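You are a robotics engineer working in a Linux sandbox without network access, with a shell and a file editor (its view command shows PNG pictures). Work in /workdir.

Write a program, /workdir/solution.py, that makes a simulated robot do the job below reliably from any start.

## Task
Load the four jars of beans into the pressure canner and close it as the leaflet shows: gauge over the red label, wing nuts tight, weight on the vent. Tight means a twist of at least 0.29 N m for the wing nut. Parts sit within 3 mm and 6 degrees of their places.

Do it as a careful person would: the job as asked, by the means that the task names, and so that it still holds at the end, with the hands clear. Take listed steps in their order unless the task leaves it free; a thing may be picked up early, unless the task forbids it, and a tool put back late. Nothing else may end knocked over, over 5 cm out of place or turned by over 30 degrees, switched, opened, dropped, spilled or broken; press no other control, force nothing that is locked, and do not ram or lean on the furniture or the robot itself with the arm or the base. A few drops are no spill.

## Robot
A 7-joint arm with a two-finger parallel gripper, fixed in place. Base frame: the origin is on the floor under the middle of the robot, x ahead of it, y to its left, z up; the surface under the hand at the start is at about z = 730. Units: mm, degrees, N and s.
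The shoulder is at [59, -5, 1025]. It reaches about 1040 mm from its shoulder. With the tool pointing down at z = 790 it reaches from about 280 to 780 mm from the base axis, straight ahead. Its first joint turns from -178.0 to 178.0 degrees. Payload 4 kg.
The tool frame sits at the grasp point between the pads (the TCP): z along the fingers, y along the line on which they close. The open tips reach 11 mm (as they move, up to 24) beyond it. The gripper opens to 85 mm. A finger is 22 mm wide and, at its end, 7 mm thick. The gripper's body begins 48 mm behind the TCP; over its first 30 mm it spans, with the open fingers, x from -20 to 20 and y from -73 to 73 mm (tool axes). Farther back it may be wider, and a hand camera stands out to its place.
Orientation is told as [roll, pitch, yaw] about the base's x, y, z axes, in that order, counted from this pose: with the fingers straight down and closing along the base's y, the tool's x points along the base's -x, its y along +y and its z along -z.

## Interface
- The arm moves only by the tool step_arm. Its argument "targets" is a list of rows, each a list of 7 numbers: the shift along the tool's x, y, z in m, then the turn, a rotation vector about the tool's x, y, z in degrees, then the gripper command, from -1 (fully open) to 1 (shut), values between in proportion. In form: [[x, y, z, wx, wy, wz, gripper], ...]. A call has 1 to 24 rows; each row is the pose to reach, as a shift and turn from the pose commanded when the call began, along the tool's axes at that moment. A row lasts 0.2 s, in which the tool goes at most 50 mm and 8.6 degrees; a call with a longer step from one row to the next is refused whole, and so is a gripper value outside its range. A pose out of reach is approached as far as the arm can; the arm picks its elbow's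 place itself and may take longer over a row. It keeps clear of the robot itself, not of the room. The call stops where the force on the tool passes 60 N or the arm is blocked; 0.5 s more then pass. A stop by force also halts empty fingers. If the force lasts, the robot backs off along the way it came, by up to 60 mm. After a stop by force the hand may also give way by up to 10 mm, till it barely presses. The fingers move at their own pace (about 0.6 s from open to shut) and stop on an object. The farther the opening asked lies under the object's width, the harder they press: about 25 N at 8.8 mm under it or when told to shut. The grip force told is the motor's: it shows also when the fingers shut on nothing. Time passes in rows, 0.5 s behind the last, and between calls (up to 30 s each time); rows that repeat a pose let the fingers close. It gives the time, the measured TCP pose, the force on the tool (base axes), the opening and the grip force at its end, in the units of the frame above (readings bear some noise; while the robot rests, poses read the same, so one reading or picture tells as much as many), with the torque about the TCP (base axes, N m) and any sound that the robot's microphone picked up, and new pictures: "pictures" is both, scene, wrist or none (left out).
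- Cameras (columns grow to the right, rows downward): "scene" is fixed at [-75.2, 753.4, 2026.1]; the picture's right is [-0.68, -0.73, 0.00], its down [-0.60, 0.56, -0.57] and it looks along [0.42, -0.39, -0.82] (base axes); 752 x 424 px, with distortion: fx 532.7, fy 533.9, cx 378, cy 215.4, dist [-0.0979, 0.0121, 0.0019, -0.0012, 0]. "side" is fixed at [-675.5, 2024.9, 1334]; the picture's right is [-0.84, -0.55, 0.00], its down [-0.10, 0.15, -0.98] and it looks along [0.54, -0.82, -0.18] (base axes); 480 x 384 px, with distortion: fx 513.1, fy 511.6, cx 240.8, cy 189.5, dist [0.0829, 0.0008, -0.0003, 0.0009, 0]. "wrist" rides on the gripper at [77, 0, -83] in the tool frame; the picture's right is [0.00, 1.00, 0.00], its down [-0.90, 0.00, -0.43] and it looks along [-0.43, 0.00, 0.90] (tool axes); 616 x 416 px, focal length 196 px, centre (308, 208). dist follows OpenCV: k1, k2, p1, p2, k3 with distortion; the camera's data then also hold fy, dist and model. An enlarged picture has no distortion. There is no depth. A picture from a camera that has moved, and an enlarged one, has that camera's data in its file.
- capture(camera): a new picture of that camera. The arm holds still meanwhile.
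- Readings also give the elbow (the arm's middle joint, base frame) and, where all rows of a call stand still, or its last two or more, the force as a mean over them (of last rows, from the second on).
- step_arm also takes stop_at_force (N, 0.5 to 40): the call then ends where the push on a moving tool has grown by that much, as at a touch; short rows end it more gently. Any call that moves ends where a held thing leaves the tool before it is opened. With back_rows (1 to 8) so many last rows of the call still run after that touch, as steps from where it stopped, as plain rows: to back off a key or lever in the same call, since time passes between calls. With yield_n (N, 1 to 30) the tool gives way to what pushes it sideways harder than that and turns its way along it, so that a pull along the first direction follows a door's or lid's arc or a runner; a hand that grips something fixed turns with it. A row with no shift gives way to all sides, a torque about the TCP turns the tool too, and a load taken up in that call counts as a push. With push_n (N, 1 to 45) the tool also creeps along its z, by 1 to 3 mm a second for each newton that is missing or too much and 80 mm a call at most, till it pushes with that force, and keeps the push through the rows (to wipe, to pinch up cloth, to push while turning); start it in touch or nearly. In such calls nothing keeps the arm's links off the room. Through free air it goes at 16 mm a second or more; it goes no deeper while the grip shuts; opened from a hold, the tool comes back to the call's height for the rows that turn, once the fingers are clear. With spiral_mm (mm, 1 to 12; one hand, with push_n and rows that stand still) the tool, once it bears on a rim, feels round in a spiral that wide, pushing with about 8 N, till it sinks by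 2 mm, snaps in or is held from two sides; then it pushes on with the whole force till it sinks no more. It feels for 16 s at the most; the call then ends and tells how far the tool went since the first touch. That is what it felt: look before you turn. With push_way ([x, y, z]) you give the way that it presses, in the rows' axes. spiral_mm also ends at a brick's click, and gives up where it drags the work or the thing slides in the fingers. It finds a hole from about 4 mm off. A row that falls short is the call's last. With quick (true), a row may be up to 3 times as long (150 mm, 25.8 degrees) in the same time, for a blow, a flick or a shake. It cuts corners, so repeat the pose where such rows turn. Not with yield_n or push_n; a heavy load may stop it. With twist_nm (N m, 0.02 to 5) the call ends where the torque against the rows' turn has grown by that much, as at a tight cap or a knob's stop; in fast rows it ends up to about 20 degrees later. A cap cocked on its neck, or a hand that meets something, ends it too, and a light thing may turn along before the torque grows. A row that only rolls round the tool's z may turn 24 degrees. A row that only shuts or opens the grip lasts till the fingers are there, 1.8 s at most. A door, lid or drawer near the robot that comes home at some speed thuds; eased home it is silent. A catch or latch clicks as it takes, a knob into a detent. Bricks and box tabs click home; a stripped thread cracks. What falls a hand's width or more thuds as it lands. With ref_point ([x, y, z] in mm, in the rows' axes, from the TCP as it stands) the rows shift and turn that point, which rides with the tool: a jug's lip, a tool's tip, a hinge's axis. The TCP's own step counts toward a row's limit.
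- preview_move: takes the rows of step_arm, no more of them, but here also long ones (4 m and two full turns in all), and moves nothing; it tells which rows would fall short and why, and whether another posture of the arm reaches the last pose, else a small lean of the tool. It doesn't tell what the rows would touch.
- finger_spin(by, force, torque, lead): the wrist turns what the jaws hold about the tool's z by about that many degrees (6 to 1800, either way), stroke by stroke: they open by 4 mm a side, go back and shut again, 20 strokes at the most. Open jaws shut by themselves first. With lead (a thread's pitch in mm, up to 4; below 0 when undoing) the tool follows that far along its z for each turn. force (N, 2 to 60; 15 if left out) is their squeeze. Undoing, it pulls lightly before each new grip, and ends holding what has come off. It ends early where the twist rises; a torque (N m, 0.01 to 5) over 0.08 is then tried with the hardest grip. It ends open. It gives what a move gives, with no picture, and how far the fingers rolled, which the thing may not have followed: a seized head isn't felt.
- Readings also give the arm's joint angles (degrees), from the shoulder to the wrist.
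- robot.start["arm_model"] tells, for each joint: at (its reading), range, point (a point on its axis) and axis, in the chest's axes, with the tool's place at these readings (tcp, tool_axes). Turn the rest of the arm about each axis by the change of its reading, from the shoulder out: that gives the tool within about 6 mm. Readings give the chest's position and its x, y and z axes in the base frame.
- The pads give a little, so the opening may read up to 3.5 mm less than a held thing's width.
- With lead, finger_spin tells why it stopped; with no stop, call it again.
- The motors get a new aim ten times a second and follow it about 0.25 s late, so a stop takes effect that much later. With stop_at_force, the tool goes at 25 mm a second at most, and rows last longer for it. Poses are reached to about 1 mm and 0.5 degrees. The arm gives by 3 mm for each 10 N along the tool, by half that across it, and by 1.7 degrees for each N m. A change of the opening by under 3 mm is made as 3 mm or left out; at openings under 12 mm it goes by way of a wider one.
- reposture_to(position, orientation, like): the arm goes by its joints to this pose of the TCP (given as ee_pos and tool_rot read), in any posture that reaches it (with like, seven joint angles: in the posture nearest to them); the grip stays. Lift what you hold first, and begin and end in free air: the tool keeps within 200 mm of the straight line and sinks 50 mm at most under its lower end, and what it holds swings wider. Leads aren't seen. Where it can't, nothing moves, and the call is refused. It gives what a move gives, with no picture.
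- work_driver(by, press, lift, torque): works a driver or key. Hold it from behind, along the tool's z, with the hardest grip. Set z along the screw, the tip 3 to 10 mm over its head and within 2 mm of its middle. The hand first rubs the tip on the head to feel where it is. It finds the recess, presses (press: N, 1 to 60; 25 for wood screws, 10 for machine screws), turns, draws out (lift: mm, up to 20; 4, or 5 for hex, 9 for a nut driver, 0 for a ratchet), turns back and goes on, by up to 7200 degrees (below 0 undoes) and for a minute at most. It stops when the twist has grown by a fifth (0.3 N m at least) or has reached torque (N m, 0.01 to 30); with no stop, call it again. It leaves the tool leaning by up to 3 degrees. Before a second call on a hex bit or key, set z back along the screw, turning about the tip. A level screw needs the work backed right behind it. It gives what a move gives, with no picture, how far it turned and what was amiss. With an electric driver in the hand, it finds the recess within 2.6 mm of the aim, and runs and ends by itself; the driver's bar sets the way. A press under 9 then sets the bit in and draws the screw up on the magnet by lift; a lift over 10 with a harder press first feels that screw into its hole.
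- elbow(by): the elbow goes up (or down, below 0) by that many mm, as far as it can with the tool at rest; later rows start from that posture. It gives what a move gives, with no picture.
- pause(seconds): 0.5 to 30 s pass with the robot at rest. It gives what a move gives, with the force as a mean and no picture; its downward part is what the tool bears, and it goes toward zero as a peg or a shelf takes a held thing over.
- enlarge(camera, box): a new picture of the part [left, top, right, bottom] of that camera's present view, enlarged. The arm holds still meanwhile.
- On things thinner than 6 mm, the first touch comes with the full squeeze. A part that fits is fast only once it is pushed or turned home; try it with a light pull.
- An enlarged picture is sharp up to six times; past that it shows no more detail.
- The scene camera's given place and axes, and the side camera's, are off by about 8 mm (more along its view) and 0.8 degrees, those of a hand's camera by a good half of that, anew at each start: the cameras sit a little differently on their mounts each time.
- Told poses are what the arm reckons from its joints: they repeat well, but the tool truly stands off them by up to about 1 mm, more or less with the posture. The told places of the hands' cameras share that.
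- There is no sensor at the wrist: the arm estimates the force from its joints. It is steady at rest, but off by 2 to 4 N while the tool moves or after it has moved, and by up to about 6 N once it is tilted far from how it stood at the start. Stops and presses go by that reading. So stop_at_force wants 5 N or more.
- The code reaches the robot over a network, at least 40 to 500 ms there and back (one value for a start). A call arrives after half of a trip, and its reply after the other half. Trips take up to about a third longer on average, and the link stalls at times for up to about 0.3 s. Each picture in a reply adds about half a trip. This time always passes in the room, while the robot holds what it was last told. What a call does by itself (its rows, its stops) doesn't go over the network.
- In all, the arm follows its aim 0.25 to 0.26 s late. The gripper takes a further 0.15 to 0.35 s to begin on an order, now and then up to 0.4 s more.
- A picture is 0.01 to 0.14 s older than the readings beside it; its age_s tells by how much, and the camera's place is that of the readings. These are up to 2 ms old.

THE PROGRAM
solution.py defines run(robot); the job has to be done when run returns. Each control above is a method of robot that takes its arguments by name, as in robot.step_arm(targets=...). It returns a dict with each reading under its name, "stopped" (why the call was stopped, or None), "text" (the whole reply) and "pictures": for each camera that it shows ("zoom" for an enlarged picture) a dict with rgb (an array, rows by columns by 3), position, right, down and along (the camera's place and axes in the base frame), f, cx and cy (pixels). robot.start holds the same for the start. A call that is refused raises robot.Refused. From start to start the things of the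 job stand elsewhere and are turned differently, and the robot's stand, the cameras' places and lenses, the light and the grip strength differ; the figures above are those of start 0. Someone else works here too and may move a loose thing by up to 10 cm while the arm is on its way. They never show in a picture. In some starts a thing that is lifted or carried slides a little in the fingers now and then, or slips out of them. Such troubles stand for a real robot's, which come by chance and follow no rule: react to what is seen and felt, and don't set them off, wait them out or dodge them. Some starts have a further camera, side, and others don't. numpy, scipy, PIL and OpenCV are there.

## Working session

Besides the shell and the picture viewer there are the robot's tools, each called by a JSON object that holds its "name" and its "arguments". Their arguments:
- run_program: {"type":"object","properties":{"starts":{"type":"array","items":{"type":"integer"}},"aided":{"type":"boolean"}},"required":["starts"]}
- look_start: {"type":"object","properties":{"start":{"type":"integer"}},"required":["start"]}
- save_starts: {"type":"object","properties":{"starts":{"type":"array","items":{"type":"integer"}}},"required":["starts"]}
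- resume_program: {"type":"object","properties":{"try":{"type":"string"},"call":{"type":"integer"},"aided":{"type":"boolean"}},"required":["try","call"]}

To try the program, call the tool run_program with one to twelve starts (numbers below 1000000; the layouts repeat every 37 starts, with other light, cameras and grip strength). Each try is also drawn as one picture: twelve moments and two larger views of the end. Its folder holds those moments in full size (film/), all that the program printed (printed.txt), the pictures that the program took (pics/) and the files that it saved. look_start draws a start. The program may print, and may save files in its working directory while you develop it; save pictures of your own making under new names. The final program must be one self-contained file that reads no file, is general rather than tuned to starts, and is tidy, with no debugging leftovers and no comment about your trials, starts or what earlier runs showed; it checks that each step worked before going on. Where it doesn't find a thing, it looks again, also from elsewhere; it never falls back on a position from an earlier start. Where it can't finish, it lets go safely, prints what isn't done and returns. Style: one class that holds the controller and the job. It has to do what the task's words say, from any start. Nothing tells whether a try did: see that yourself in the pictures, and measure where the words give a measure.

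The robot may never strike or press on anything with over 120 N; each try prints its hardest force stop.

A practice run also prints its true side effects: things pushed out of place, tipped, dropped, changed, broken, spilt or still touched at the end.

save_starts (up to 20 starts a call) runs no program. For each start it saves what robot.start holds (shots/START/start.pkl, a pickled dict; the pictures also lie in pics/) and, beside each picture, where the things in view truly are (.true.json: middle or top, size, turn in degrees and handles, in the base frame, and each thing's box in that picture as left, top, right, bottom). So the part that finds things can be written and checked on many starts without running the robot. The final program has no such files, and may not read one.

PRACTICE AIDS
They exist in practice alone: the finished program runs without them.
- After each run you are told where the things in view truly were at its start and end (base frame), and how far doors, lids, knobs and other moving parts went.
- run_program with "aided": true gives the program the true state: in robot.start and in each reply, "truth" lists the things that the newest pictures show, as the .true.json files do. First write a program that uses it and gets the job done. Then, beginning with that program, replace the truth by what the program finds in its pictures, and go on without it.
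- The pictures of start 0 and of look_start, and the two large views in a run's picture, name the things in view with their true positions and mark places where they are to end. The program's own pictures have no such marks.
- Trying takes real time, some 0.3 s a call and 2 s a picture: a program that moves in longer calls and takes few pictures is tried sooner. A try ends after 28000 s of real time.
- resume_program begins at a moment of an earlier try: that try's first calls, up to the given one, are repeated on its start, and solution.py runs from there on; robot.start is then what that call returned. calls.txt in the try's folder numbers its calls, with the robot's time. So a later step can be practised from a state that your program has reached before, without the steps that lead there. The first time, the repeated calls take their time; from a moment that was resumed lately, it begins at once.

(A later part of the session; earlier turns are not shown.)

```bash
cd /workdir; for s in 0 5 8; do echo == $s; cat runs/040_start$s/dev.txt | cut -c1-200 | awk '!/lying/ || /true/' | head -60; done
```

```text
== 0
  46 === knock jar
  53 === knock nut
  65   measure nut 0.75 [0.5 2.3 0. ] [ 0.   0.  -1.5] true[-1.  -3.4 -0. ] tilt 0/0
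  67   measure nut 0.77 [0.7 2.3 0. ] [ 0.   0.  -0.6] true[-1.1 -3.5 -0. ] tilt 0/0
  87   lying nut 80 [4.2 3.1 1.8] true[-54.3 -92.6   1.2] tilt 0/144
  93   lying nut 80 [22.4] true[-66.  -24.8  -0. ] tilt 0/90
  96   lying nut 80 [9.2 8.7] true[  37.2 -177.9    5. ] tilt 90/90
 101   lying nut 80 [25.4 22.1] true[-125.5   51.5    5. ] tilt 90/90
 112   lying nut 80 [17.2 15.9 15.1] true[  73.1 -236.9    5. ] tilt 90/90
 123   lying nut 80 [17.2 16.3 16. ] true[-208.1 -142.4    6.2] tilt 90/144
 126   lying nut 80 [12.7 11.5 10.1] true[  90.  -113.3   -0. ] tilt 0/90
 138   lying nut 80 [16.7 16.5 14.8] true[  55.7 -303.     5. ] tilt 90/90
 141   lying nut 80 [0. 0. 0.] true[-194.2   61.4    5. ] tilt 90/90
 146   lying nut 80 [11.9 11.7 10. ] true[ 243.  -236.7    5. ] tilt 90/90
 158   lying nut 80 [17.2 16.7 16.6] true[  73.7 -238.6    5. ] tilt 90/90
 171   lying nut 80 [12.5 12.4 12.3] true[-112.9 -239.3    5. ] tilt 90/90
 178   lying nut 80 [0. 0. 0.] true[-195.9  203.8    5. ] tilt 90/90
 184   lying nut 80 [16.5 16.1 14.6] true[-212.1 -143.     5. ] tilt 90/90
 192   lying nut 80 [16.2 16.  14.7] true[98.7 70.8 -0. ] tilt 0/90
 198   lying nut 80 [14.1 12.6 10.8] true[ 246.4 -318.7    5. ] tilt 90/90
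 198 posture [12.0, -1.8, -45.8, 102.2, -2.9, 58.2, 3.2]
 207   lying nut 80 [0. 0. 0.] true[-337.    92.3   -0. ] tilt 0/90
 212   lying nut 80 [12.4 11.5 11.2] true[-207.  -365.1    5. ] tilt 90/90
 221 RESULT nut 0 [0, 90, 0]
 221 === knock weight
 233   measure weight 0.41 [-0.3  0.6  0. ] [0. 0. 0.] true[-0.2 -2.1 -0. ] tilt 0/0
 233 MISSED weight [ 0.6 -0.8  0.5]
 234 === knock jar
 241 LOST jar
 241 === knock nut
 252   measure nut 0.72 [0.6 2.3 0. ] [ 0.   0.  -1.9] true[ 0.3 -3.1 -0. ] tilt 0/0
 254   measure nut 0.76 [0.6 2.4 0. ] [ 0.  0. -1.] true[ 0.4 -3.2 -0. ] tilt 0/0
 271   lying nut 80 [23.2] true[-16.2 -88.9   6. ] tilt 90/90
 275   lying nut 80 [16.  15.8 10.1] true[  89.6 -139.9   -0. ] tilt 0/90
 280   lying nut 80 [18.3  7.2] true[-66.5 -18.5  -0. ] tilt 0/90
 290   lying nut 80 [25.7] true[-117.1   41.     5. ] tilt 90/90
 303   lying nut 80 [11.2 10.3 10.2] true[216.3 -92.6   6. ] tilt 90/90
 315   lying nut 80 [15.1 13.3 13.2] true[-100.4 -209.3    5. ] tilt 90/90
 327   lying nut 80 [19.1 18.2 16.4] true[  46.5 -265.8    6. ] tilt 90/90
 332   lying nut 80 [0. 0. 0.] true[-162.8   61.5    5. ] tilt 90/90
 339   lying nut 80 [12.7 12.2 12. ] true[ 220.6 -135.4    6. ] tilt 90/90
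 346   lying nut 80 [14.7 14.6 11.6] true[ 89.6 145.2  -0. ] tilt 0/90
 351   lying nut 80 [13.5 13.2 10.3] true[ 215.7 -295.8    6. ] tilt 90/90
 365   lying nut 80 [16.4 15.9 15.2] true[-106.7 -281.     5. ] tilt 90/90
 371   lying nut 80 [-0.  0.  0.] true[-163.6  199.1    5. ] tilt 90/90
 377   lying nut 80 [20.7 16.1 16. ] true[-204.8 -151.5    6.2] tilt 90/144
 383   lying nut 80 [16.  14.8 10.4] true[ 90.8 194.8  -0. ] tilt 0/90
 391   lying nut 80 [10.5  8.9  8.1] true[ 223.7 -316.8    6. ] tilt 90/90
 406   lying nut 80 [14.4 14.2 14. ] true[-203.  -309.8    5. ] tilt 90/90
 424   lying nut 80 [-0.3 -0.3 -0.4] true[-465.    11.1    5. ] tilt 90/90
 431   lying nut 80 [0.5 0.2 0.2] true[ 237.1 -323.5    1.2] tilt 0/144
 439   lying nut 80 [21.1 18.8 18.2] true[ 90.1 342.3  -0. ] tilt 0/90
 444   lying nut 80 [12.4 12.3  9.9] true[ 215.4 -402.3    6. ] tilt 90/90
 458   lying nut 80 [0.9 0.8 0.6] true[-146.4 -519.1    5. ] tilt 90/90
 466   lying nut 80 [-0.  -0.  -0.3] true[-463.2   45.9    5. ] tilt 90/90
 472   lying nut 80 [23.7 23.6 22.6] true[-363.5 -131.9    5. ] tilt 90/90
 478   lying nut 80 [0.5 0.4 0.4] true[ 358.1 -223.3    6. ] tilt 90/90
 487   lying nut 80 [17.2 16.6 16.2] true[ 96.8 259.   -0. ] tilt 0/90
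 493   lying nut 80 [10.   9.6  7.6] true[ 224.4 -401.9    6. ] tilt 90/90
 506   lying nut 80 [10.8 10.8 10.6] true[-203.9 -519.7    5. ] tilt 90/90
== 5
  22 posture [41.1, 47.5, -37.8, 28.9, 31.8, 105.1, 128.7]
  49 === knock jar
  59   measure jar 0.6 [-1.1 -1.4  0. ] [0. 0. 0.] true[1.1 0.2 0.2] tilt 0/0
  61   measure jar 0.39 [-1.   2.6  0. ] [0. 0. 0.] true[-0.2 -2.8  0.2] tilt 0/0
  63 held jar 0.7 slide 1.94 [0.  1.7 0.5] [-0.2 -0.4 -0. ] true[-0.  -1.1 -0. ] tilt 1/1
  65 held jar 0.7 slide 0.59 [ 0.5  0.2 -0.1] [ 0.1 -0.9  0. ] true[ 0.2 -1.6 -0.2] tilt 1/2
  68 down [-0.2 -0.5 -0.1] [ 0.3 -0.3 -0.2] true[ 0.8 -0.6 31.3] tilt 1/0
  70 === knock nut
  82   measure nut 0.79 [-0.1 -1.   0. ] [0.  0.  0.4] true[ 0.4 -1.2  0.2] tilt 0/0
  84   measure nut 0.8 [ 0.2 -1.6  0. ] [0.  0.  0.2] true[ 0.7 -0.7  0.2] tilt 0/0
 106   lying nut 80 [12.9] true[ 46.6 -66.7   5.2] tilt 90/90
 110   lying nut 80 [10.9 10.9  9.9] true[150.3 -46.1   0.2] tilt 0/90
 126   lying nut 80 [21.7 16.9 16.1] true[-150.8  -81.1    5.2] tilt 90/90
 135   lying nut 80 [18.7 18.6 17.4] true[ 113.2 -201.7    5.2] tilt 90/90
 144   lying nut 80 [26.6 17.2] true[-135.6   12.5    0.2] tilt 0/90
 153   lying nut 80 [25.2 17.3 16.1] true[-202.8  -97.     6.4] tilt 90/144
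 156   lying nut 80 [15.5 15.  14.7] true[ 283.6 -176.2    0.2] tilt 0/90
 162   lying nut 80 [17.2 16.3 15.7] true[-11.7 119.3   0.2] tilt 0/90
 167   lying nut 80 [12.9 12.3 10.8] true[ -35.2 -276.3    6.4] tilt 90/144
 178   lying nut 80 [10.5  9.6  9.4] true[156.7 -43.1   0.2] tilt 0/90
 181   lying nut 80 [16.7 13.5 13.4] true[ 263.1 -194.9    5.2] tilt 90/90
 188   lying nut 80 [13.4 13.2 13.1] true[ -8.8 116.7   0.2] tilt 0/90
 192   lying nut 80 [13.8 10.8  8.4] true[ 216.1 -344.2    5.2] tilt 90/90
 207   lying nut 80 [14.2 10.2 10.1] true[-170.6 -366.3    6.4] tilt 90/144
 221   lying nut 80 [18.3 16.1 14.8] true[-184.9 -122.4    5.2] tilt 90/90
 227   lying nut 80 [15.9 15.2 15.1] true[ 275.8 -215.3    5.2] tilt 90/90
 241   lying nut 80 [8.3 7.1 6.6] true[ 292.7 -174.6    0.2] tilt 0/90
 247   lying nut 80 [10.6 10.3  8.9] true[ 45.5 106.5   0.2] tilt 0/90
 259   lying nut 80 [0.4 0.3 0.3] true[318.2  56.4   1.4] tilt 0/144
 262   lying nut 80 [17.1 15.9 15.3] true[ 424.9 -317.8    0.2] tilt 0/90
 265   lying nut 80 [7.4 7.  6.4] true[ 127.7 -472.4    6.4] tilt 90/144
 270   lying nut 80 [18.2 17.  16.4] true[  6.7 135.1   0.2] tilt 0/90
 283   lying nut 80 [11.4 10.6 10.1] true[ 432.2 -327.2    0.2] tilt 0/90
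 287   lying nut 80 [15.7 13.  12.8] true[ 312.8 -510.1    5.2] tilt 90/90
 295   lying nut 80 [11.3  9.8] true[-86.1 225.4   0.2] tilt 0/90
 310   lying nut 80 [5.1 4.7 4.6] true[ 511.7 -502.1    6.4] tilt 90/144
 317   lying nut 80 [3.5 3.3 2.8] true[-224.4  161.4    0.2] tilt 0/90
 340 posture [67.6, 11.2, -39.1, 90.9, 9.9, 60.3, -8.4]
 344 posture [-5.4, 10.3, 54.1, 93.3, -12.4, 60.7, 11.6]
 355 posture [-25.4, -14.3, -36.5, 109.9, -14.8, 61.8, 17.8]
 383 RESULT nut not found: nut
 383 === knock weight
 395   measure weight 0.47 [ 0.1 -0.   0. ] [0. 0. 0.] true[-0.5 -0.2  0.2] tilt 0/0
 395 MISSED weight [-0.2 -0.9  0.2]
 396 === knock jar
 408   measure jar 0.67 [1.6 0.2 0. ] [ 0.  0. -0.] true[-2.4 -1.5  0.2] tilt 0/0
 410   measure jar 0.67 [ 2.  -0.3  0. ] [ 0.  0. -0.] true[-2.8 -1.9  0.2] tilt 0/0
 412 held jar 0.68 slide 1.16 [1.9 0.4 1.2] [-0.1 -1.5 -0. ] true[-0.3 -1.1  0.7] tilt 0/2
 414 held jar 0.71 slide 0.62 [-0.9  0.  -0.3] [ 0.3  0.9 -0. ] true[-1.4 -0.7 -0.4] tilt 1/1
 417 down [-0.2 -0.2  0.9] [-0.3  0.1 -0. ] true[-0.7 -1.  28.4] tilt 1/0
 419 === knock nut
 433   measure nut 0.78 [-0.2 -1.3  0. ] [ 0.   0.  -0.4] true[ 1.3 -0.5  0.2] tilt 0/0
 435   measure nut 0.8 [-0.5 -1.6  0. ] [ 0.   0.  -0.3] true[ 1.6 -0.7  0.2] tilt 0/0
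 458   lying nut 80 [13.] true[-75.6  66.2   5.2] tilt 90/90
 477   lying nut 80 [17.4 17.1] true[ -61.5 -123.1    5.2] tilt 90/90
 510   lying nut 80 [24.4 23.2 22. ] true[-111.3 -147.8    5.2] tilt 90/90
 515   lying nut 80 [9.7 9.3 8.7] true[124.3 -20.2   0.2] tilt 0/90
 515 posture [31.9, 5.5, -38.1, 96.5, 5.1, 58.9, -4.3]
 523   lying nut 80 [12.8 12.6 12.4] true[-139.7  244.6    0.2] tilt 0/90
 528   lying nut 80 [19.7 19.  10.4] true[ -53.7 -266.8    5.2] tilt 90/90
== 8
  22 posture [30.5, 39.7, -39.1, 45.2, 27.9, 98.3, 124.7]
  45 === knock jar
  54   measure jar 0.61 [-1.3 -0.8  0. ] [ 0.  0. -0.] true[0.4 0.4 0. ] tilt 0/0
  56   measure jar 0.48 [-0.7 -2.7  0. ] [ 0.  0. -0.] true[0.1 1.4 0. ] tilt 0/0
  64 posture [26.2, 45.5, -36.3, 89.5, -3.0, 56.5, 102.2]
  70   lying jar 80 [45.7 44.2 36.9] true[0.1 0.6 0.4] tilt 90/90
  71   lying jar 15 [50.  49.8 40.8] true[0.2 0.9 0.4] tilt 90/90
  71 FOUND jar [225.5 457.6 758.6] 65.59609388597192 [37.2 82.  -0. ] true[0.2 0.9 0.4] tilt 90/90
  71 TURN jar 28.8 57.2 True [286.1 430.1 764. ] 155.59609388597195 [10.3 22.8 -0. ] [484.2 146.5 796.5] -40.00000000000002 [41.8 49.8 -0. ]
  79   measure jar 0.71 [2.1 0.  1.2] [ 0.  -0.6 -0. ] true[-1.6 -0.   0.4] tilt 90/90
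  79 TURN jar 29.4 57.2 True [287.7 430.9 764. ] 155.03884052963224 [10.6 22.7 -0. ] [484.2 146.5 796.5] -40.00000000000003 [41.8 49.8 -0. ]
  85   measure jar 0.69 [ 0.1  0.  -0.2] [ 0.  -0.2 -0. ] true[-1.4 -0.1  0.4] tilt 90/90
  89   measure jar 0.74 [1.4 0.  0.2] [ 0.  -0.5 -0. ] true[-1.9 -0.9  0.4] tilt 90/90
  91   measure jar 0.75 [0.6 0.  0.7] [ 0.  -0.5 -0. ] true[-2.  -0.9  0.4] tilt 90/90
  93 held jar 0.67 slide 1.58 [-2.1 -0.3 -1.2] [ 2.2  0.5 -0. ] true[-2.9 -0.7  1.8] tilt 90/90
  99 held jar 0.48 slide 1.31 [2.5 0.3 1.8] [-0.9 -0.2 -0. ] true[ 0.8 -0.5 -1.7] tilt 1/0
 102 down [0.1 0.1 1.7] [ 0.  -0.1 -0.1] true[ 0.9 -1.  26.3] tilt 1/0
 105 RESULT jar 2 [0, 0, 0, 0]
 105 === knock nut
 117   measure nut 0.77 [0.4 0.6 0. ] [ 0.   0.  -1.2] true[-0.3  0.1  0. ] tilt 0/0
 119   measure nut 0.79 [-0.6  0.8  0. ] [ 0.   0.  -0.7] true[-0.1  0.1  0. ] tilt 0/0
 144   lying nut 80 [4.4 3.8 3.6] true[68.5 13.2  5. ] tilt 90/90
 150   lying nut 80 [33.8 32.4 31. ] true[-43.8 -50.1   0. ] tilt 0/90
 151   lying nut 15 [31.2 28.7 27.7] true[-44.  -49.9   0. ] tilt 0/90
 181   lying nut 80 [11.3] true[130.9 -80.5   5. ] tilt 90/90
 197   lying nut 80 [27.1 20.6 19.8] true[-125.7  -73.8    5. ] tilt 90/90
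 202   lying nut 80 [13.9 13.5 13.4] true[181.9 -80.6   0. ] tilt 0/90
 209   lying nut 80 [14.  12.5 12.4] true[ 53.2 149.9   0. ] tilt 0/90
 214   lying nut 80 [24.1 23.  15.5] true[  14.2 -285.     5. ] tilt 90/90
 225   lying nut 80 [12.6 12.1 11. ] true[53.7 48.6  0. ] tilt 0/90
 229   lying nut 80 [17.9 17.  16.5] true[ 293.3 -192.6    5. ] tilt 90/90
 235   lying nut 80 [14.8 14.2 13. ] true[ 89.8 117.7   0. ] tilt 0/90
 241   lying nut 80 [20.  19.8 19.6] true[ 135.1 -213.9    5. ] tilt 90/90
 259   lying nut 80 [0. 0. 0.] true[ -68.9 -187.4    5. ] tilt 90/90
 272   lying nut 80 [-0.  0.  0.] true[-208.7  -47.8    5. ] tilt 90/90
 276   lying nut 80 [17.7 15.9 14.1] true[ 306.2 -289.6    5. ] tilt 90/90
 293   lying nut 80 [10.7 10.4 10. ] true[198.1 -87.8   1.2] tilt 0/144
 302   lying nut 80 [13.8 13.7 13.6] true[-33.8 244.2   0. ] tilt 0/90
 310   lying nut 80 [16.4 15.8 15.5] true[ -49.8 -342.8    5. ] tilt 90/90
 314   lying nut 80 [11.2 11.1 10.3] true[ 348.1 -246.9    0. ] tilt 0/90
 323   lying nut 80 [8.1 7.7 7. ] true[ 93.2 145.4   0. ] tilt 0/90
 330   lying nut 80 [12.7 12.5 12.2] true[ 179.5 -334.1    5. ] tilt 90/90
 340   lying nut 80 [8.1 5.5 4.1] true[-75.2 300.9   0. ] tilt 0/90
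 353   lying nut 80 [1.6 1.1 1. ] true[ 478.5 -345.2    5. ] tilt 90/90
 357   lying nut 80 [18.9 18.9 18.5] true[ 263.  -334.9    5. ] tilt 90/90
 373   lying nut 80 [1.6 1.3 1.3] true[-378.4   26.5    0. ] tilt 0/90
 380   lying nut 80 [5.7 5.2 3.4] true[ 379.3 -488.1    5. ] tilt 90/90
 389   lying nut 80 [-0.  0. -0.] true[-315.9  303.2    0. ] tilt 0/90
 449 posture [67.6, 34.5, -36.1, 58.7, 24.3, 71.9, -13.4]
 465 posture [12.8, 32.5, 36.4, 60.9, -23.7, 72.0, 13.9]
 468 RESULT nut not found: nut
 468 === knock weight
 479   measure weight 0.6 [ 0.6 -0.3  0. ] [ 0.  0. -0.] true[-0.1  0.6  0. ] tilt 0/0
 481   measure weight 0.58 [ 0.  -0.3  0. ] [ 0.  0. -0.] true[0.5 0.6 0. ] tilt 0/0
 500   lying weight 80 [62.8 58.4 55.9] true[ 0.6 -0.3  0.2] tilt 87/90
 501   lying weight 15 [64.4 61.6 57.3] true[ 0.6 -0.4  0.2] tilt 87/90
 501 FOUND weight [708.7  75.5 745.8] -173.40424958763995 [-89.4 -10.3   0. ] true[ 0.6 -0.4  0.2] tilt 87/90
 501 TURN weight 54.6 40.0 False [706.4  95.4 754.9] 6.595750412360056 [ 0.  0. -0.] [630.2 121.  754.9] -10.000000000000004 [ 0.  0. -0.]
 508   measure weight 0.63 [-0.6  0.  -1.2] [-0.   0.8  0. ] true[0.1 0.7 0.2] tilt 87/90
 512   measure weight 0.64 [-0.9  0.  -0. ] [-0.   1.4  0. ] true[-0.3  0.7  0.2] tilt 87/90
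```

```bash
cd /workdir; ls; wc -l src/*.py; cat mk.sh mkfinal.sh; cat src/a_head.py
```

```text
base.py
exp.py
fit.py
mk.sh
mkexp.py
mkfinal.sh
mkres.py
mont.py
pics
rep.py
runs
shots
solution.py
src
start0
sub.py
tmp
   83 src/a_head.py
  140 src/b2_things.py
  148 src/b_models.py
  253 src/c_arm.py
  213 src/d_sight.py
   51 src/dev_collect.py
   11 src/dev_hand.py
   51 src/dev_run.py
   89 src/dev_tmp.py
  736 src/e_job.py
    4 src/final.py
 1779 total
cd /workdir; cat src/a_head.py src/b_models.py src/b2_things.py src/c_arm.py src/d_sight.py src/e_job.py src/${1:-dev_run}.py > solution.py; python3 -c "import solution" && wc -l solution.py
cd /workdir; cat src/a_head.py src/b_models.py src/b2_things.py src/c_arm.py src/d_sight.py src/e_job.py src/final.py | grep -v '#dev$' > solution.py; python3 -c "import solution" && wc -l solution.py; grep -n "print" solution.py
"""Load four jars into the pressure canner and close it as the leaflet shows.

Poses are 4x4 matrices in mm. A thing's frame sits at the middle of its underside. The hand's
frame sits at the TCP, with z back along the fingers and x toward the hand camera.
"""
import contextlib
import functools
import itertools
from types import SimpleNamespace

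import cv2
import numpy as np
from scipy.spatial.transform import Rotation

UP = np.array([0., 0., 1.])
EYE = np.eye(4)
UPPER_ARM, FOREARM, HAND_LENGTH = 420.8, 314.4, 309.5
MAX_REACH, MAX_BEND, MAX_MOMENT = 726., 112., 3600.
CAMERA_PLACE = (77., 0., 83.)
TABLE_HEIGHT = 730.


def wrap(angle, period=360.):
    return (angle + period / 2) % period - period / 2


def toward(angle):
    """Level unit vectors at these bearings."""
    angle = np.radians(angle)
    return np.stack([np.cos(angle), np.sin(angle), np.zeros_like(angle)], -1)


def bearing(vector):
    return np.degrees(np.arctan2(vector[..., 1], vector[..., 0]))


def pose(at=(0, 0, 0), yaw=0., lean=(0, 0, 0)):
    """A pose turned about the vertical by yaw and then by the rotation vector lean."""
    frame = np.eye(4)
    frame[:3, :3] = (cv2.Rodrigues(np.radians(np.array(lean, float)))[0]
                     @ cv2.Rodrigues(np.radians(yaw) * UP)[0])
    frame[:3, 3] = at
    return frame


def split(frame):
    """The inverse of pose: place, yaw and lean."""
    axis = np.cross(UP, frame[:3, 2])
    size = np.linalg.norm(axis)
    lean = axis / max(size, 1e-9) * np.degrees(np.arctan2(size, frame[2, 2]))
    return frame[:3, 3].copy(), bearing((pose(lean=-lean) @ frame)[:3, 0]), lean


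def gap(first, second):
    """The shift and the rotation vector from one pose to another, along the first one's axes."""
    step = np.linalg.inv(first) @ second
    return step[:3, 3], Rotation.from_matrix(step[:3, :3]).as_rotvec(degrees=True)


def alike(first, second, shift, turn):
    return bool(np.all(np.linalg.norm(gap(first, second), axis=1) <= [shift, turn]))


def raised(frame, height):
    return pose(height * UP) @ frame


def apply(frame, points):
    return np.asarray(points) @ frame[:3, :3].T + frame[:3, 3]


def upright(frame):
    return frame[2, 2] > .5


def best_first(scored):
    return sorted(scored, key=lambda pair: -pair[0])


def apart(first, second):
    """The level distance between two poses."""
    return np.hypot(*(first[:2, 3] - second[:2, 3]))
```

```bash
cd /workdir; cat src/b_models.py src/b2_things.py
```

```text
def solid(bottom, top, radius=0., out=0., at=0., length=0., width=0., wall=np.inf):
    """An upright prism, out from the axis at the bearing at: a box with round corners, or a tube."""
    return SimpleNamespace(frame=pose(out * toward(at), at), bottom=bottom, top=top, radius=radius,
                           half=np.array([length, width]) / 2, wall=wall)


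def clearance(solids, points, from_above=False):
    """How far points lie outside of all these solids; from above, what they overhang counts as inside."""
    least = np.inf
    for part in solids:
        local = (points - part.frame[:3, 3]) @ part.frame[:3, :3]
        beside = np.abs(local[..., :2]) - part.half
        beside = (np.linalg.norm(np.maximum(beside, 0), axis=-1)
                  + np.minimum(beside.max(-1), 0) - part.radius)
        sides = [beside, -beside - part.wall, local[..., 2] - part.top, part.bottom - local[..., 2]]
        least = np.minimum(least, np.max(sides[:3] if from_above else sides, axis=0))
    return least


def squeeze(room):
    """The cost of passing something with only so much room."""
    return .25 * max(0, 12 - room) ** 2 + 20 * max(0, 2 - room)


def edge_rows(places, first, second, soft=False):
    """Edge points. Each row holds a place, the normals of the two faces that meet there, and
    whether the edge is soft, which is to say that it shows only as part of the outline."""
    places, first, second = np.broadcast_arrays(places, first, second)
    return np.hstack([places, first, second, np.full((len(places), 1), soft)])


def put(frame, edges):
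    """Edge points carried into a frame."""
    turn = frame[:3, :3].T
    return np.hstack([apply(frame, edges[:, :3]), edges[:, 3:6] @ turn, edges[:, 6:9] @ turn, edges[:, 9:]])


def circle(radius, height, count):
    return radius * toward((np.arange(count) + .5) * 360 / count) + height * UP


def ring(radius, height, count, middle=(0, 0, 0)):
    """Edge points of a level circle."""
    return edge_rows(middle + circle(radius, height, count), circle(1, 0, count), UP)


def level_grid(span, cell):
    steps = np.arange(-(span // cell), span // cell + 1) * cell
    return np.array([(x, y, 0) for x in steps for y in steps])


def thinned(points, count):
    return points[::len(points) // count + 1]


def stations(start, end, spacing):
    """Points spread along a line."""
    count = max(1, int(np.linalg.norm(np.subtract(end, start)) / spacing))
    return np.linspace(start, end, 2 * count + 1)[1::2]


def outline(part, height, spacing):
    """Edge points around a box."""
    corners = np.array([(1, -1, 0), (1, 1, 0), (-1, 1, 0), (-1, -1, 0)]) * [*part.half, 0] + height * UP
    return put(part.frame, np.vstack([
        edge_rows(stations(corners[side], corners[(side + 1) % 4], spacing), toward(90. * side), UP)
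        for side in range(4)]))


def contour(profile):
    """The corners of a line of (x, z) pairs that runs anticlockwise, and the normals of its stretches."""
    corners = np.insert(np.array(profile, float), 1, 0, axis=1)
    normals = np.cross(np.diff(corners, axis=0), [0, 1, 0])
    return corners, -normals / np.linalg.norm(normals, axis=1)[:, None]


def lathe(profile, spacing, count=36):
    """Soft edge points of a round body with this profile of (radius, height) pairs, from the bottom up."""
    corners, normals = contour(profile)
    left, right = (apply(pose(yaw=side * 180 / count), normals) for side in (1, -1))
    edges = [edge_rows(corners[1:-1], normals[:-1], normals[1:], True)]
    edges += [edge_rows(stations(start, end, spacing), *faces, True)
              for start, end, *faces in zip(corners, corners[1:], left, right)
              if np.linalg.norm(end - start) > spacing]
    return np.vstack([put(pose(yaw=yaw), np.vstack(edges)) for yaw in np.arange(count) * 360 / count])


def slab(profile, thickness, spacing):
    """Soft edge points of an upright plate with this profile of (x, z) pairs."""
    corners, normals = contour(profile)
    half = np.array([0, thickness / 2, 0])
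    edges = [edge_rows(stations(corner - .8 * half, corner + .8 * half, spacing / 2), *faces, True)
             for corner, *faces in zip(corners[1:], normals, normals[1:])]
    edges += [edge_rows(stations(start, end, spacing) + side, normal, side, True)
              for start, end, normal in zip(corners, corners[1:], normals) for side in (half, -half)]
    return np.vstack(edges)


@functools.lru_cache
def hand_blocks(opening):
    """Point lattices that fill the parts of the hand. The first seven show in its own camera."""
    half = opening / 2
    tip = -finger_tip(opening)
    knuckle = max(half + 31, 64)
    finger = [((-11, 11, half, half + 7.5, tip), (-11, 11, half, half + 13, tip + 36)),
              ((-12, 12, half, half + 10, tip + 33), (-14, 14, half, half + 31, tip + 48)),
              ((-14, 14, half, half + 31, tip + 48), (-20, 20, 5, knuckle, 62))]
    blocks = [np.multiply(block, [1, 1, side, side, 1]) for block in finger for side in (1, -1)]
    blocks += [((-25, 25, -35, 35, 50), (-30, 38, -45, 45, 85)),
               ((-20, 20, -64, 64, 62), (-20, 20, -66, 66, 96)),
               ((-34, 34, -34, 34, 100), (-36, 36, -36, 36, 230)),
               ((-45, 45, -45, 45, 250), (-55, 55, -55, 55, 360)),
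               ((-53, -33, -18, 18, 84), (-53, -33, -18, 18, 122)),
               ((62, 96, -15, 15, 81), (40, 96, -15, 15, 120)),
               ((30, 73, -46, 46, 139), (30, 73, -46, 46, 166))]
    lattices = []
    for low, high in blocks:
        lattices.append(np.array([(x, y, z) for back, front, left, right, z in np.linspace(low, high, 4)
                                  for x in np.linspace(back, front, 3) for y in np.linspace(left, right, 4)]))
    return lattices


def finger_tip(opening):
    """How far the finger tips reach beyond the TCP."""
    return np.sqrt(57.15 ** 2 - (opening / 2 - 4.9) ** 2) - 32


def edge_tensor(shades):
    """Per pixel: the colour gradient at twice its angle (two parts) and its energy."""
    across, down = (cv2.Sobel(shades, cv2.CV_32F, dx, 1 - dx, scale=1 / 8) for dx in (1, 0))
    return np.dstack([(across ** 2 - down ** 2).sum(2), (2 * across * down).sum(2),
                      (across ** 2 + down ** 2).sum(2)])


def tint(rgb):
    """The log ratios red/green and green/blue."""
    return -np.diff(np.log(rgb + 5.))


def among(values, low, high):
    return ((values > low) & (values < high)).all(-1)


def sample(image, pixels, way=cv2.INTER_LINEAR):
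    """An image's values at a table of pixel places."""
    return cv2.remap(image, pixels.astype(np.float32), None, way, borderMode=cv2.BORDER_REPLICATE)


STUDS = (0., 120., 240.)
STUD_CIRCLE = 133.
VENT = 62.3


def holds(width, step, first=0, cost=0.):
    return [SimpleNamespace(yaw=yaw % 360, width=width, cost=cost) for yaw in range(first, first + 360, step)]


def fallen(height, rests, tinted, sure, *grips):
    """How a thing lies when it has fallen over.

    height: that of its middle. rests: the pairs of tilt and turn about its axis at which it comes to rest.
    tinted: from where along its axis it has its tint. sure: the likeness from which a sighting counts.
    grips: for each way of taking it, the hand's yaw from the axis, the place along that, and the width.
    """
    return SimpleNamespace(height=height, rests=rests, tinted=tinted, sure=sure, holds=[
        SimpleNamespace(yaw=yaw + flip, along=along, width=width) for yaw, along, width in grips for flip in (0, 180)])


def model(solids, edges, **facts):
    """A kind of thing.

    solids, edges: its shape. circles: (radius, height) of the round edges by which it is spotted,
    in steps of cell mm. turns: the turn after which it looks the same, 0 if it is round.
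    middle, extent: the height and radius of the space that a close picture of it shows.
    face, tint: points on top, and the range of the log ratios red/green and green/blue there.
    count: how many there are. seat_turns: the step between the turns at which it fits its seat.
    grip: the height at which the pads bear, and how far the TCP is behind that place.
    holds: the ways that the hand may face, each with the width between the pads and a cost.
    fittings: solids of its own that the hand has to keep clear of.
    mass: in kg. farthest: the level distance from the shoulder up to which the arm lifts it well.
    guide: how far over its seat it meets what guides it there. post: what it is put onto.
    fallen: how it lies when it has fallen over.
    play: whether its seat leaves it room to stand off. fixed: whether it is a detail of the canner.
    """
    edges = np.vstack(edges)
    bare = (edges[:, 9] > 0) | (clearance(solids, edges[:, :3] + .8 * (edges[:, 3:6] + edges[:, 6:9])) > 0)
    facts = {"tint": ((-.15, -.15), (.15, .15)), "count": 1, "seat_turns": 15, "fittings": [], "mass": .1, "farthest": np.inf,
             "post": None, "fallen": None, "play": False, "fixed": False, **facts}
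    return SimpleNamespace(solids=solids, edges=edges[bare], top=max(part.top for part in solids),
                           wide=facts["extent"] > 100, **facts)


def pot_model():
    """The first stud lies along x, the red label opposite it."""
    lugs = [solid(130, 143.6, out=129, at=at, length=34.5, width=26.2) for at in STUDS]
    studs = [solid(143, 167, 4, STUD_CIRCLE, at) for at in STUDS]
    handles = [solid(94, 106, out=124, at=at, length=28, width=56) for at in (90, 270)]
    edges = [ring(112, 144, 100), ring(104, 144, 100)]
    edges += [outline(lug, lug.top, 3) for lug in lugs] + [outline(handle, handle.top, 4) for handle in handles]
    return model([solid(0, 144, 112, wall=8), *lugs, *studs, *handles], edges, circles=[(112, 144), (104, 144)],
                 cell=3., turns=360, middle=140, extent=175, face=circle(108, 144, 40))


def lid_model():
    """The vent lies along x, the gauge opposite it."""
    bar = solid(52, 64.3, length=18, width=96)
    bosses = [solid(6, 14.3, 13.7, STUD_CIRCLE, at) for at in STUDS]
    necks = [solid(6, 14, out=120, at=at, length=24, width=23) for at in STUDS]
    fittings = [solid(14, 26, 70), solid(20, 54.6, 5, VENT), solid(33, 77, out=68, at=180, length=24, width=44)]
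    edges = [ring(111.5, 14, 90), ring(100, 14.4, 48), outline(bar, bar.top, 4)]
    edges += [ring(*size, 20, boss.frame[:3, 3]) for boss in bosses for size in ((13.85, 14.2), (4.7, 15))]
    return model([solid(0, 14, 111.5), bar, *bosses, *necks, *fittings], edges, circles=[(111.5, 14), (100, 14.4)],
                 cell=3., turns=360, middle=20, extent=175, face=circle(106, 14, 40),
                 holds=holds(19.6, 180, 90), grip=(58, 5), fittings=fittings, mass=.9, farthest=738, seat_turns=360, guide=23)


def rack_model():
    """One of its four rings lies along x."""
    dots = [apply(pose(yaw=45.), [13.83 * x, 13.83 * y, 0]) for x in range(-6, 7) for y in range(-6, 7)]
    edges = [ring(100.2, 7, 120)] + [ring(2.8, 7, 4, dot) for dot in dots if 20 < np.hypot(*dot[:2]) < 88]
    return model([solid(0, 7, 100), solid(0, 100, 4), solid(100, 122, 11)], edges, circles=[(100, 7)],
                 cell=3., turns=90, middle=20, extent=130, face=circle(95, 7, 40),
                 holds=holds(21.6, 15), grip=(111, 7), mass=.25, farthest=835, seat_turns=90, guide=138, play=True)


def jar_model():
    edges = [lathe([(0, 0), (25.6, 0), (29.2, 3.6), (29.2, 80)], 5), ring(29.2, 77.4, 48), ring(27.2, 89.3, 48),
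             ring(27.2, 103.5, 48), ring(21.4, 103.3, 24)]
    return model([solid(2, 82, 28.8), solid(82, 103.2, 26.9)], edges,
                 circles=[(27.3, 103.5)], cell=1.5, turns=0, middle=95, extent=55, face=circle(14, 103, 20),
                 tint=((0, .42), (.32, .9)), count=4, holds=holds(57.2, 15), grip=(88, 8), mass=.4, guide=31, play=True,
                 fallen=fallen(28.6, [(90, 90)], 91, .2, (0, 64, 57.2)))


def nut_model():
    """Its wings lie along x."""
    wings = [solid(bottom, top, out=out, at=at, length=length, width=6) for at in (0, 180)
             for bottom, top, out, length in ((6, 18.5, 15, 8), (10, 21, 20.5, 5))]
    wing = slab([(11.7, 4.9), (19, 4.9), (23.6, 10.3), (23.7, 23.2), (7.5, 17.2)], 7.45, 2)
    hub = lathe([(0, 0), (11.8, 0), (11.8, 17.4), (0, 17.4)], 3)
    return model([solid(0, 17.3, 11.4), *wings], [hub, ring(4.25, 18, 20), wing, put(pose(yaw=180.), wing)],
                 circles=[(11.7, 17), (4.25, 18)], cell=1.2, turns=180, middle=15, extent=45, face=circle(8, 18, 20),
                 count=3, grip=(9.5, 17.5), guide=6, post="stud",
                 fallen=fallen(12., [(90, 70), (90, 110), (143.5, 90)], None, .42, (0, 16, 47.), (90, 9, 18.5)),
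                 holds=holds(24., 180) + holds(24., 180, 20, 2.) + holds(24., 180, -20, 2.) + holds(47.5, 180, 90, 8.))


def weight_model():
    body = lathe([(0, 0), (16, 0), (16, 25), (15.45, 26.4), (14.1, 27), (10.9, 27), (10.9, 37.4), (10.15, 39.15),
                  (8.4, 39.9), (0, 39.9)], 3)
    return model([solid(0, 25, 15.5), solid(25, 38, 10.5)], [body, ring(10.9, 27.2, 24), ring(15.85, 25.4, 24)],
                 circles=[(16, 24), (11, 38)], cell=1.2, turns=0, middle=25, extent=45, face=circle(6, 40, 20),
                 tint=((.25, -.2), (1.6, .25)), holds=holds(31.2, 15), grip=(15, 16), guide=19.6, post="vent",
                 fallen=fallen(15.8, [(90, 90)], 29, .25, (0, 17, 31.2), (90, 20, 40.)))


def ear_model():
    """An ear of the lid, with the stud that stands through it. Heights count from the lid's underside."""
    return model([solid(7, 14, 13.5, wall=8.2), solid(0, 28, 4)], [ring(13.85, 14.2, 40), ring(4.7, 15, 20)],
                 circles=[(13.85, 14.2), (4.7, 15)], cell=.8, turns=0, middle=20, extent=24, fixed=True)


def stud_model():
    return model([solid(0, 27.5, 3.6)], [ring(3, 29, 20), lathe([(3.95, 16), (3.95, 28), (3, 29)], 1.5)],
                 middle=22, extent=20, fixed=True)


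def vent_model():
    flats = [put(pose(yaw=yaw), edge_rows(stations((7, -3.5, 32), (7, 3.5, 32), 1.7), toward(0.), UP))
             for yaw in np.arange(30., 360, 60)]
    return model([solid(0, 52.5, 3.6)], [ring(2.5, 54.6, 16), ring(4, 53, 24), lathe([(4, 33), (4, 53)], 2), *flats],
                 middle=45, extent=20, fixed=True)


MODELS = dict(pot=pot_model(), lid=lid_model(), rack=rack_model(), jar=jar_model(), nut=nut_model(),
              weight=weight_model(), ear=ear_model(), stud=stud_model(), vent=vent_model())
PARTS = ("lid", "rack", "jar", "nut", "weight")
LABEL = np.array([112.5 * toward(at) + height * UP for at in np.arange(166., 195, 4) for height in (55, 70, 85)])
FAINT_EDGE = 1e-3
SURE, SURE_LYING = .5, .3
GAPE = 18.
FORK_OPENING, FORK_LAG, FORK_END = 29., 38., -112.
BOSS_TOP, PITCH = 15., 1.25
SEARCH = ((0, 0), (-.8, 0), (.8, 0), (0, .8), (0, -.8), (0, 0), (-1.5, 0), (1.5, 0), (-1, 1), (-1, -1),
          (0, 0), (1, 1), (1, -1))
ON_TABLE = (30., 30., 0., 0., 0., 10.)
```

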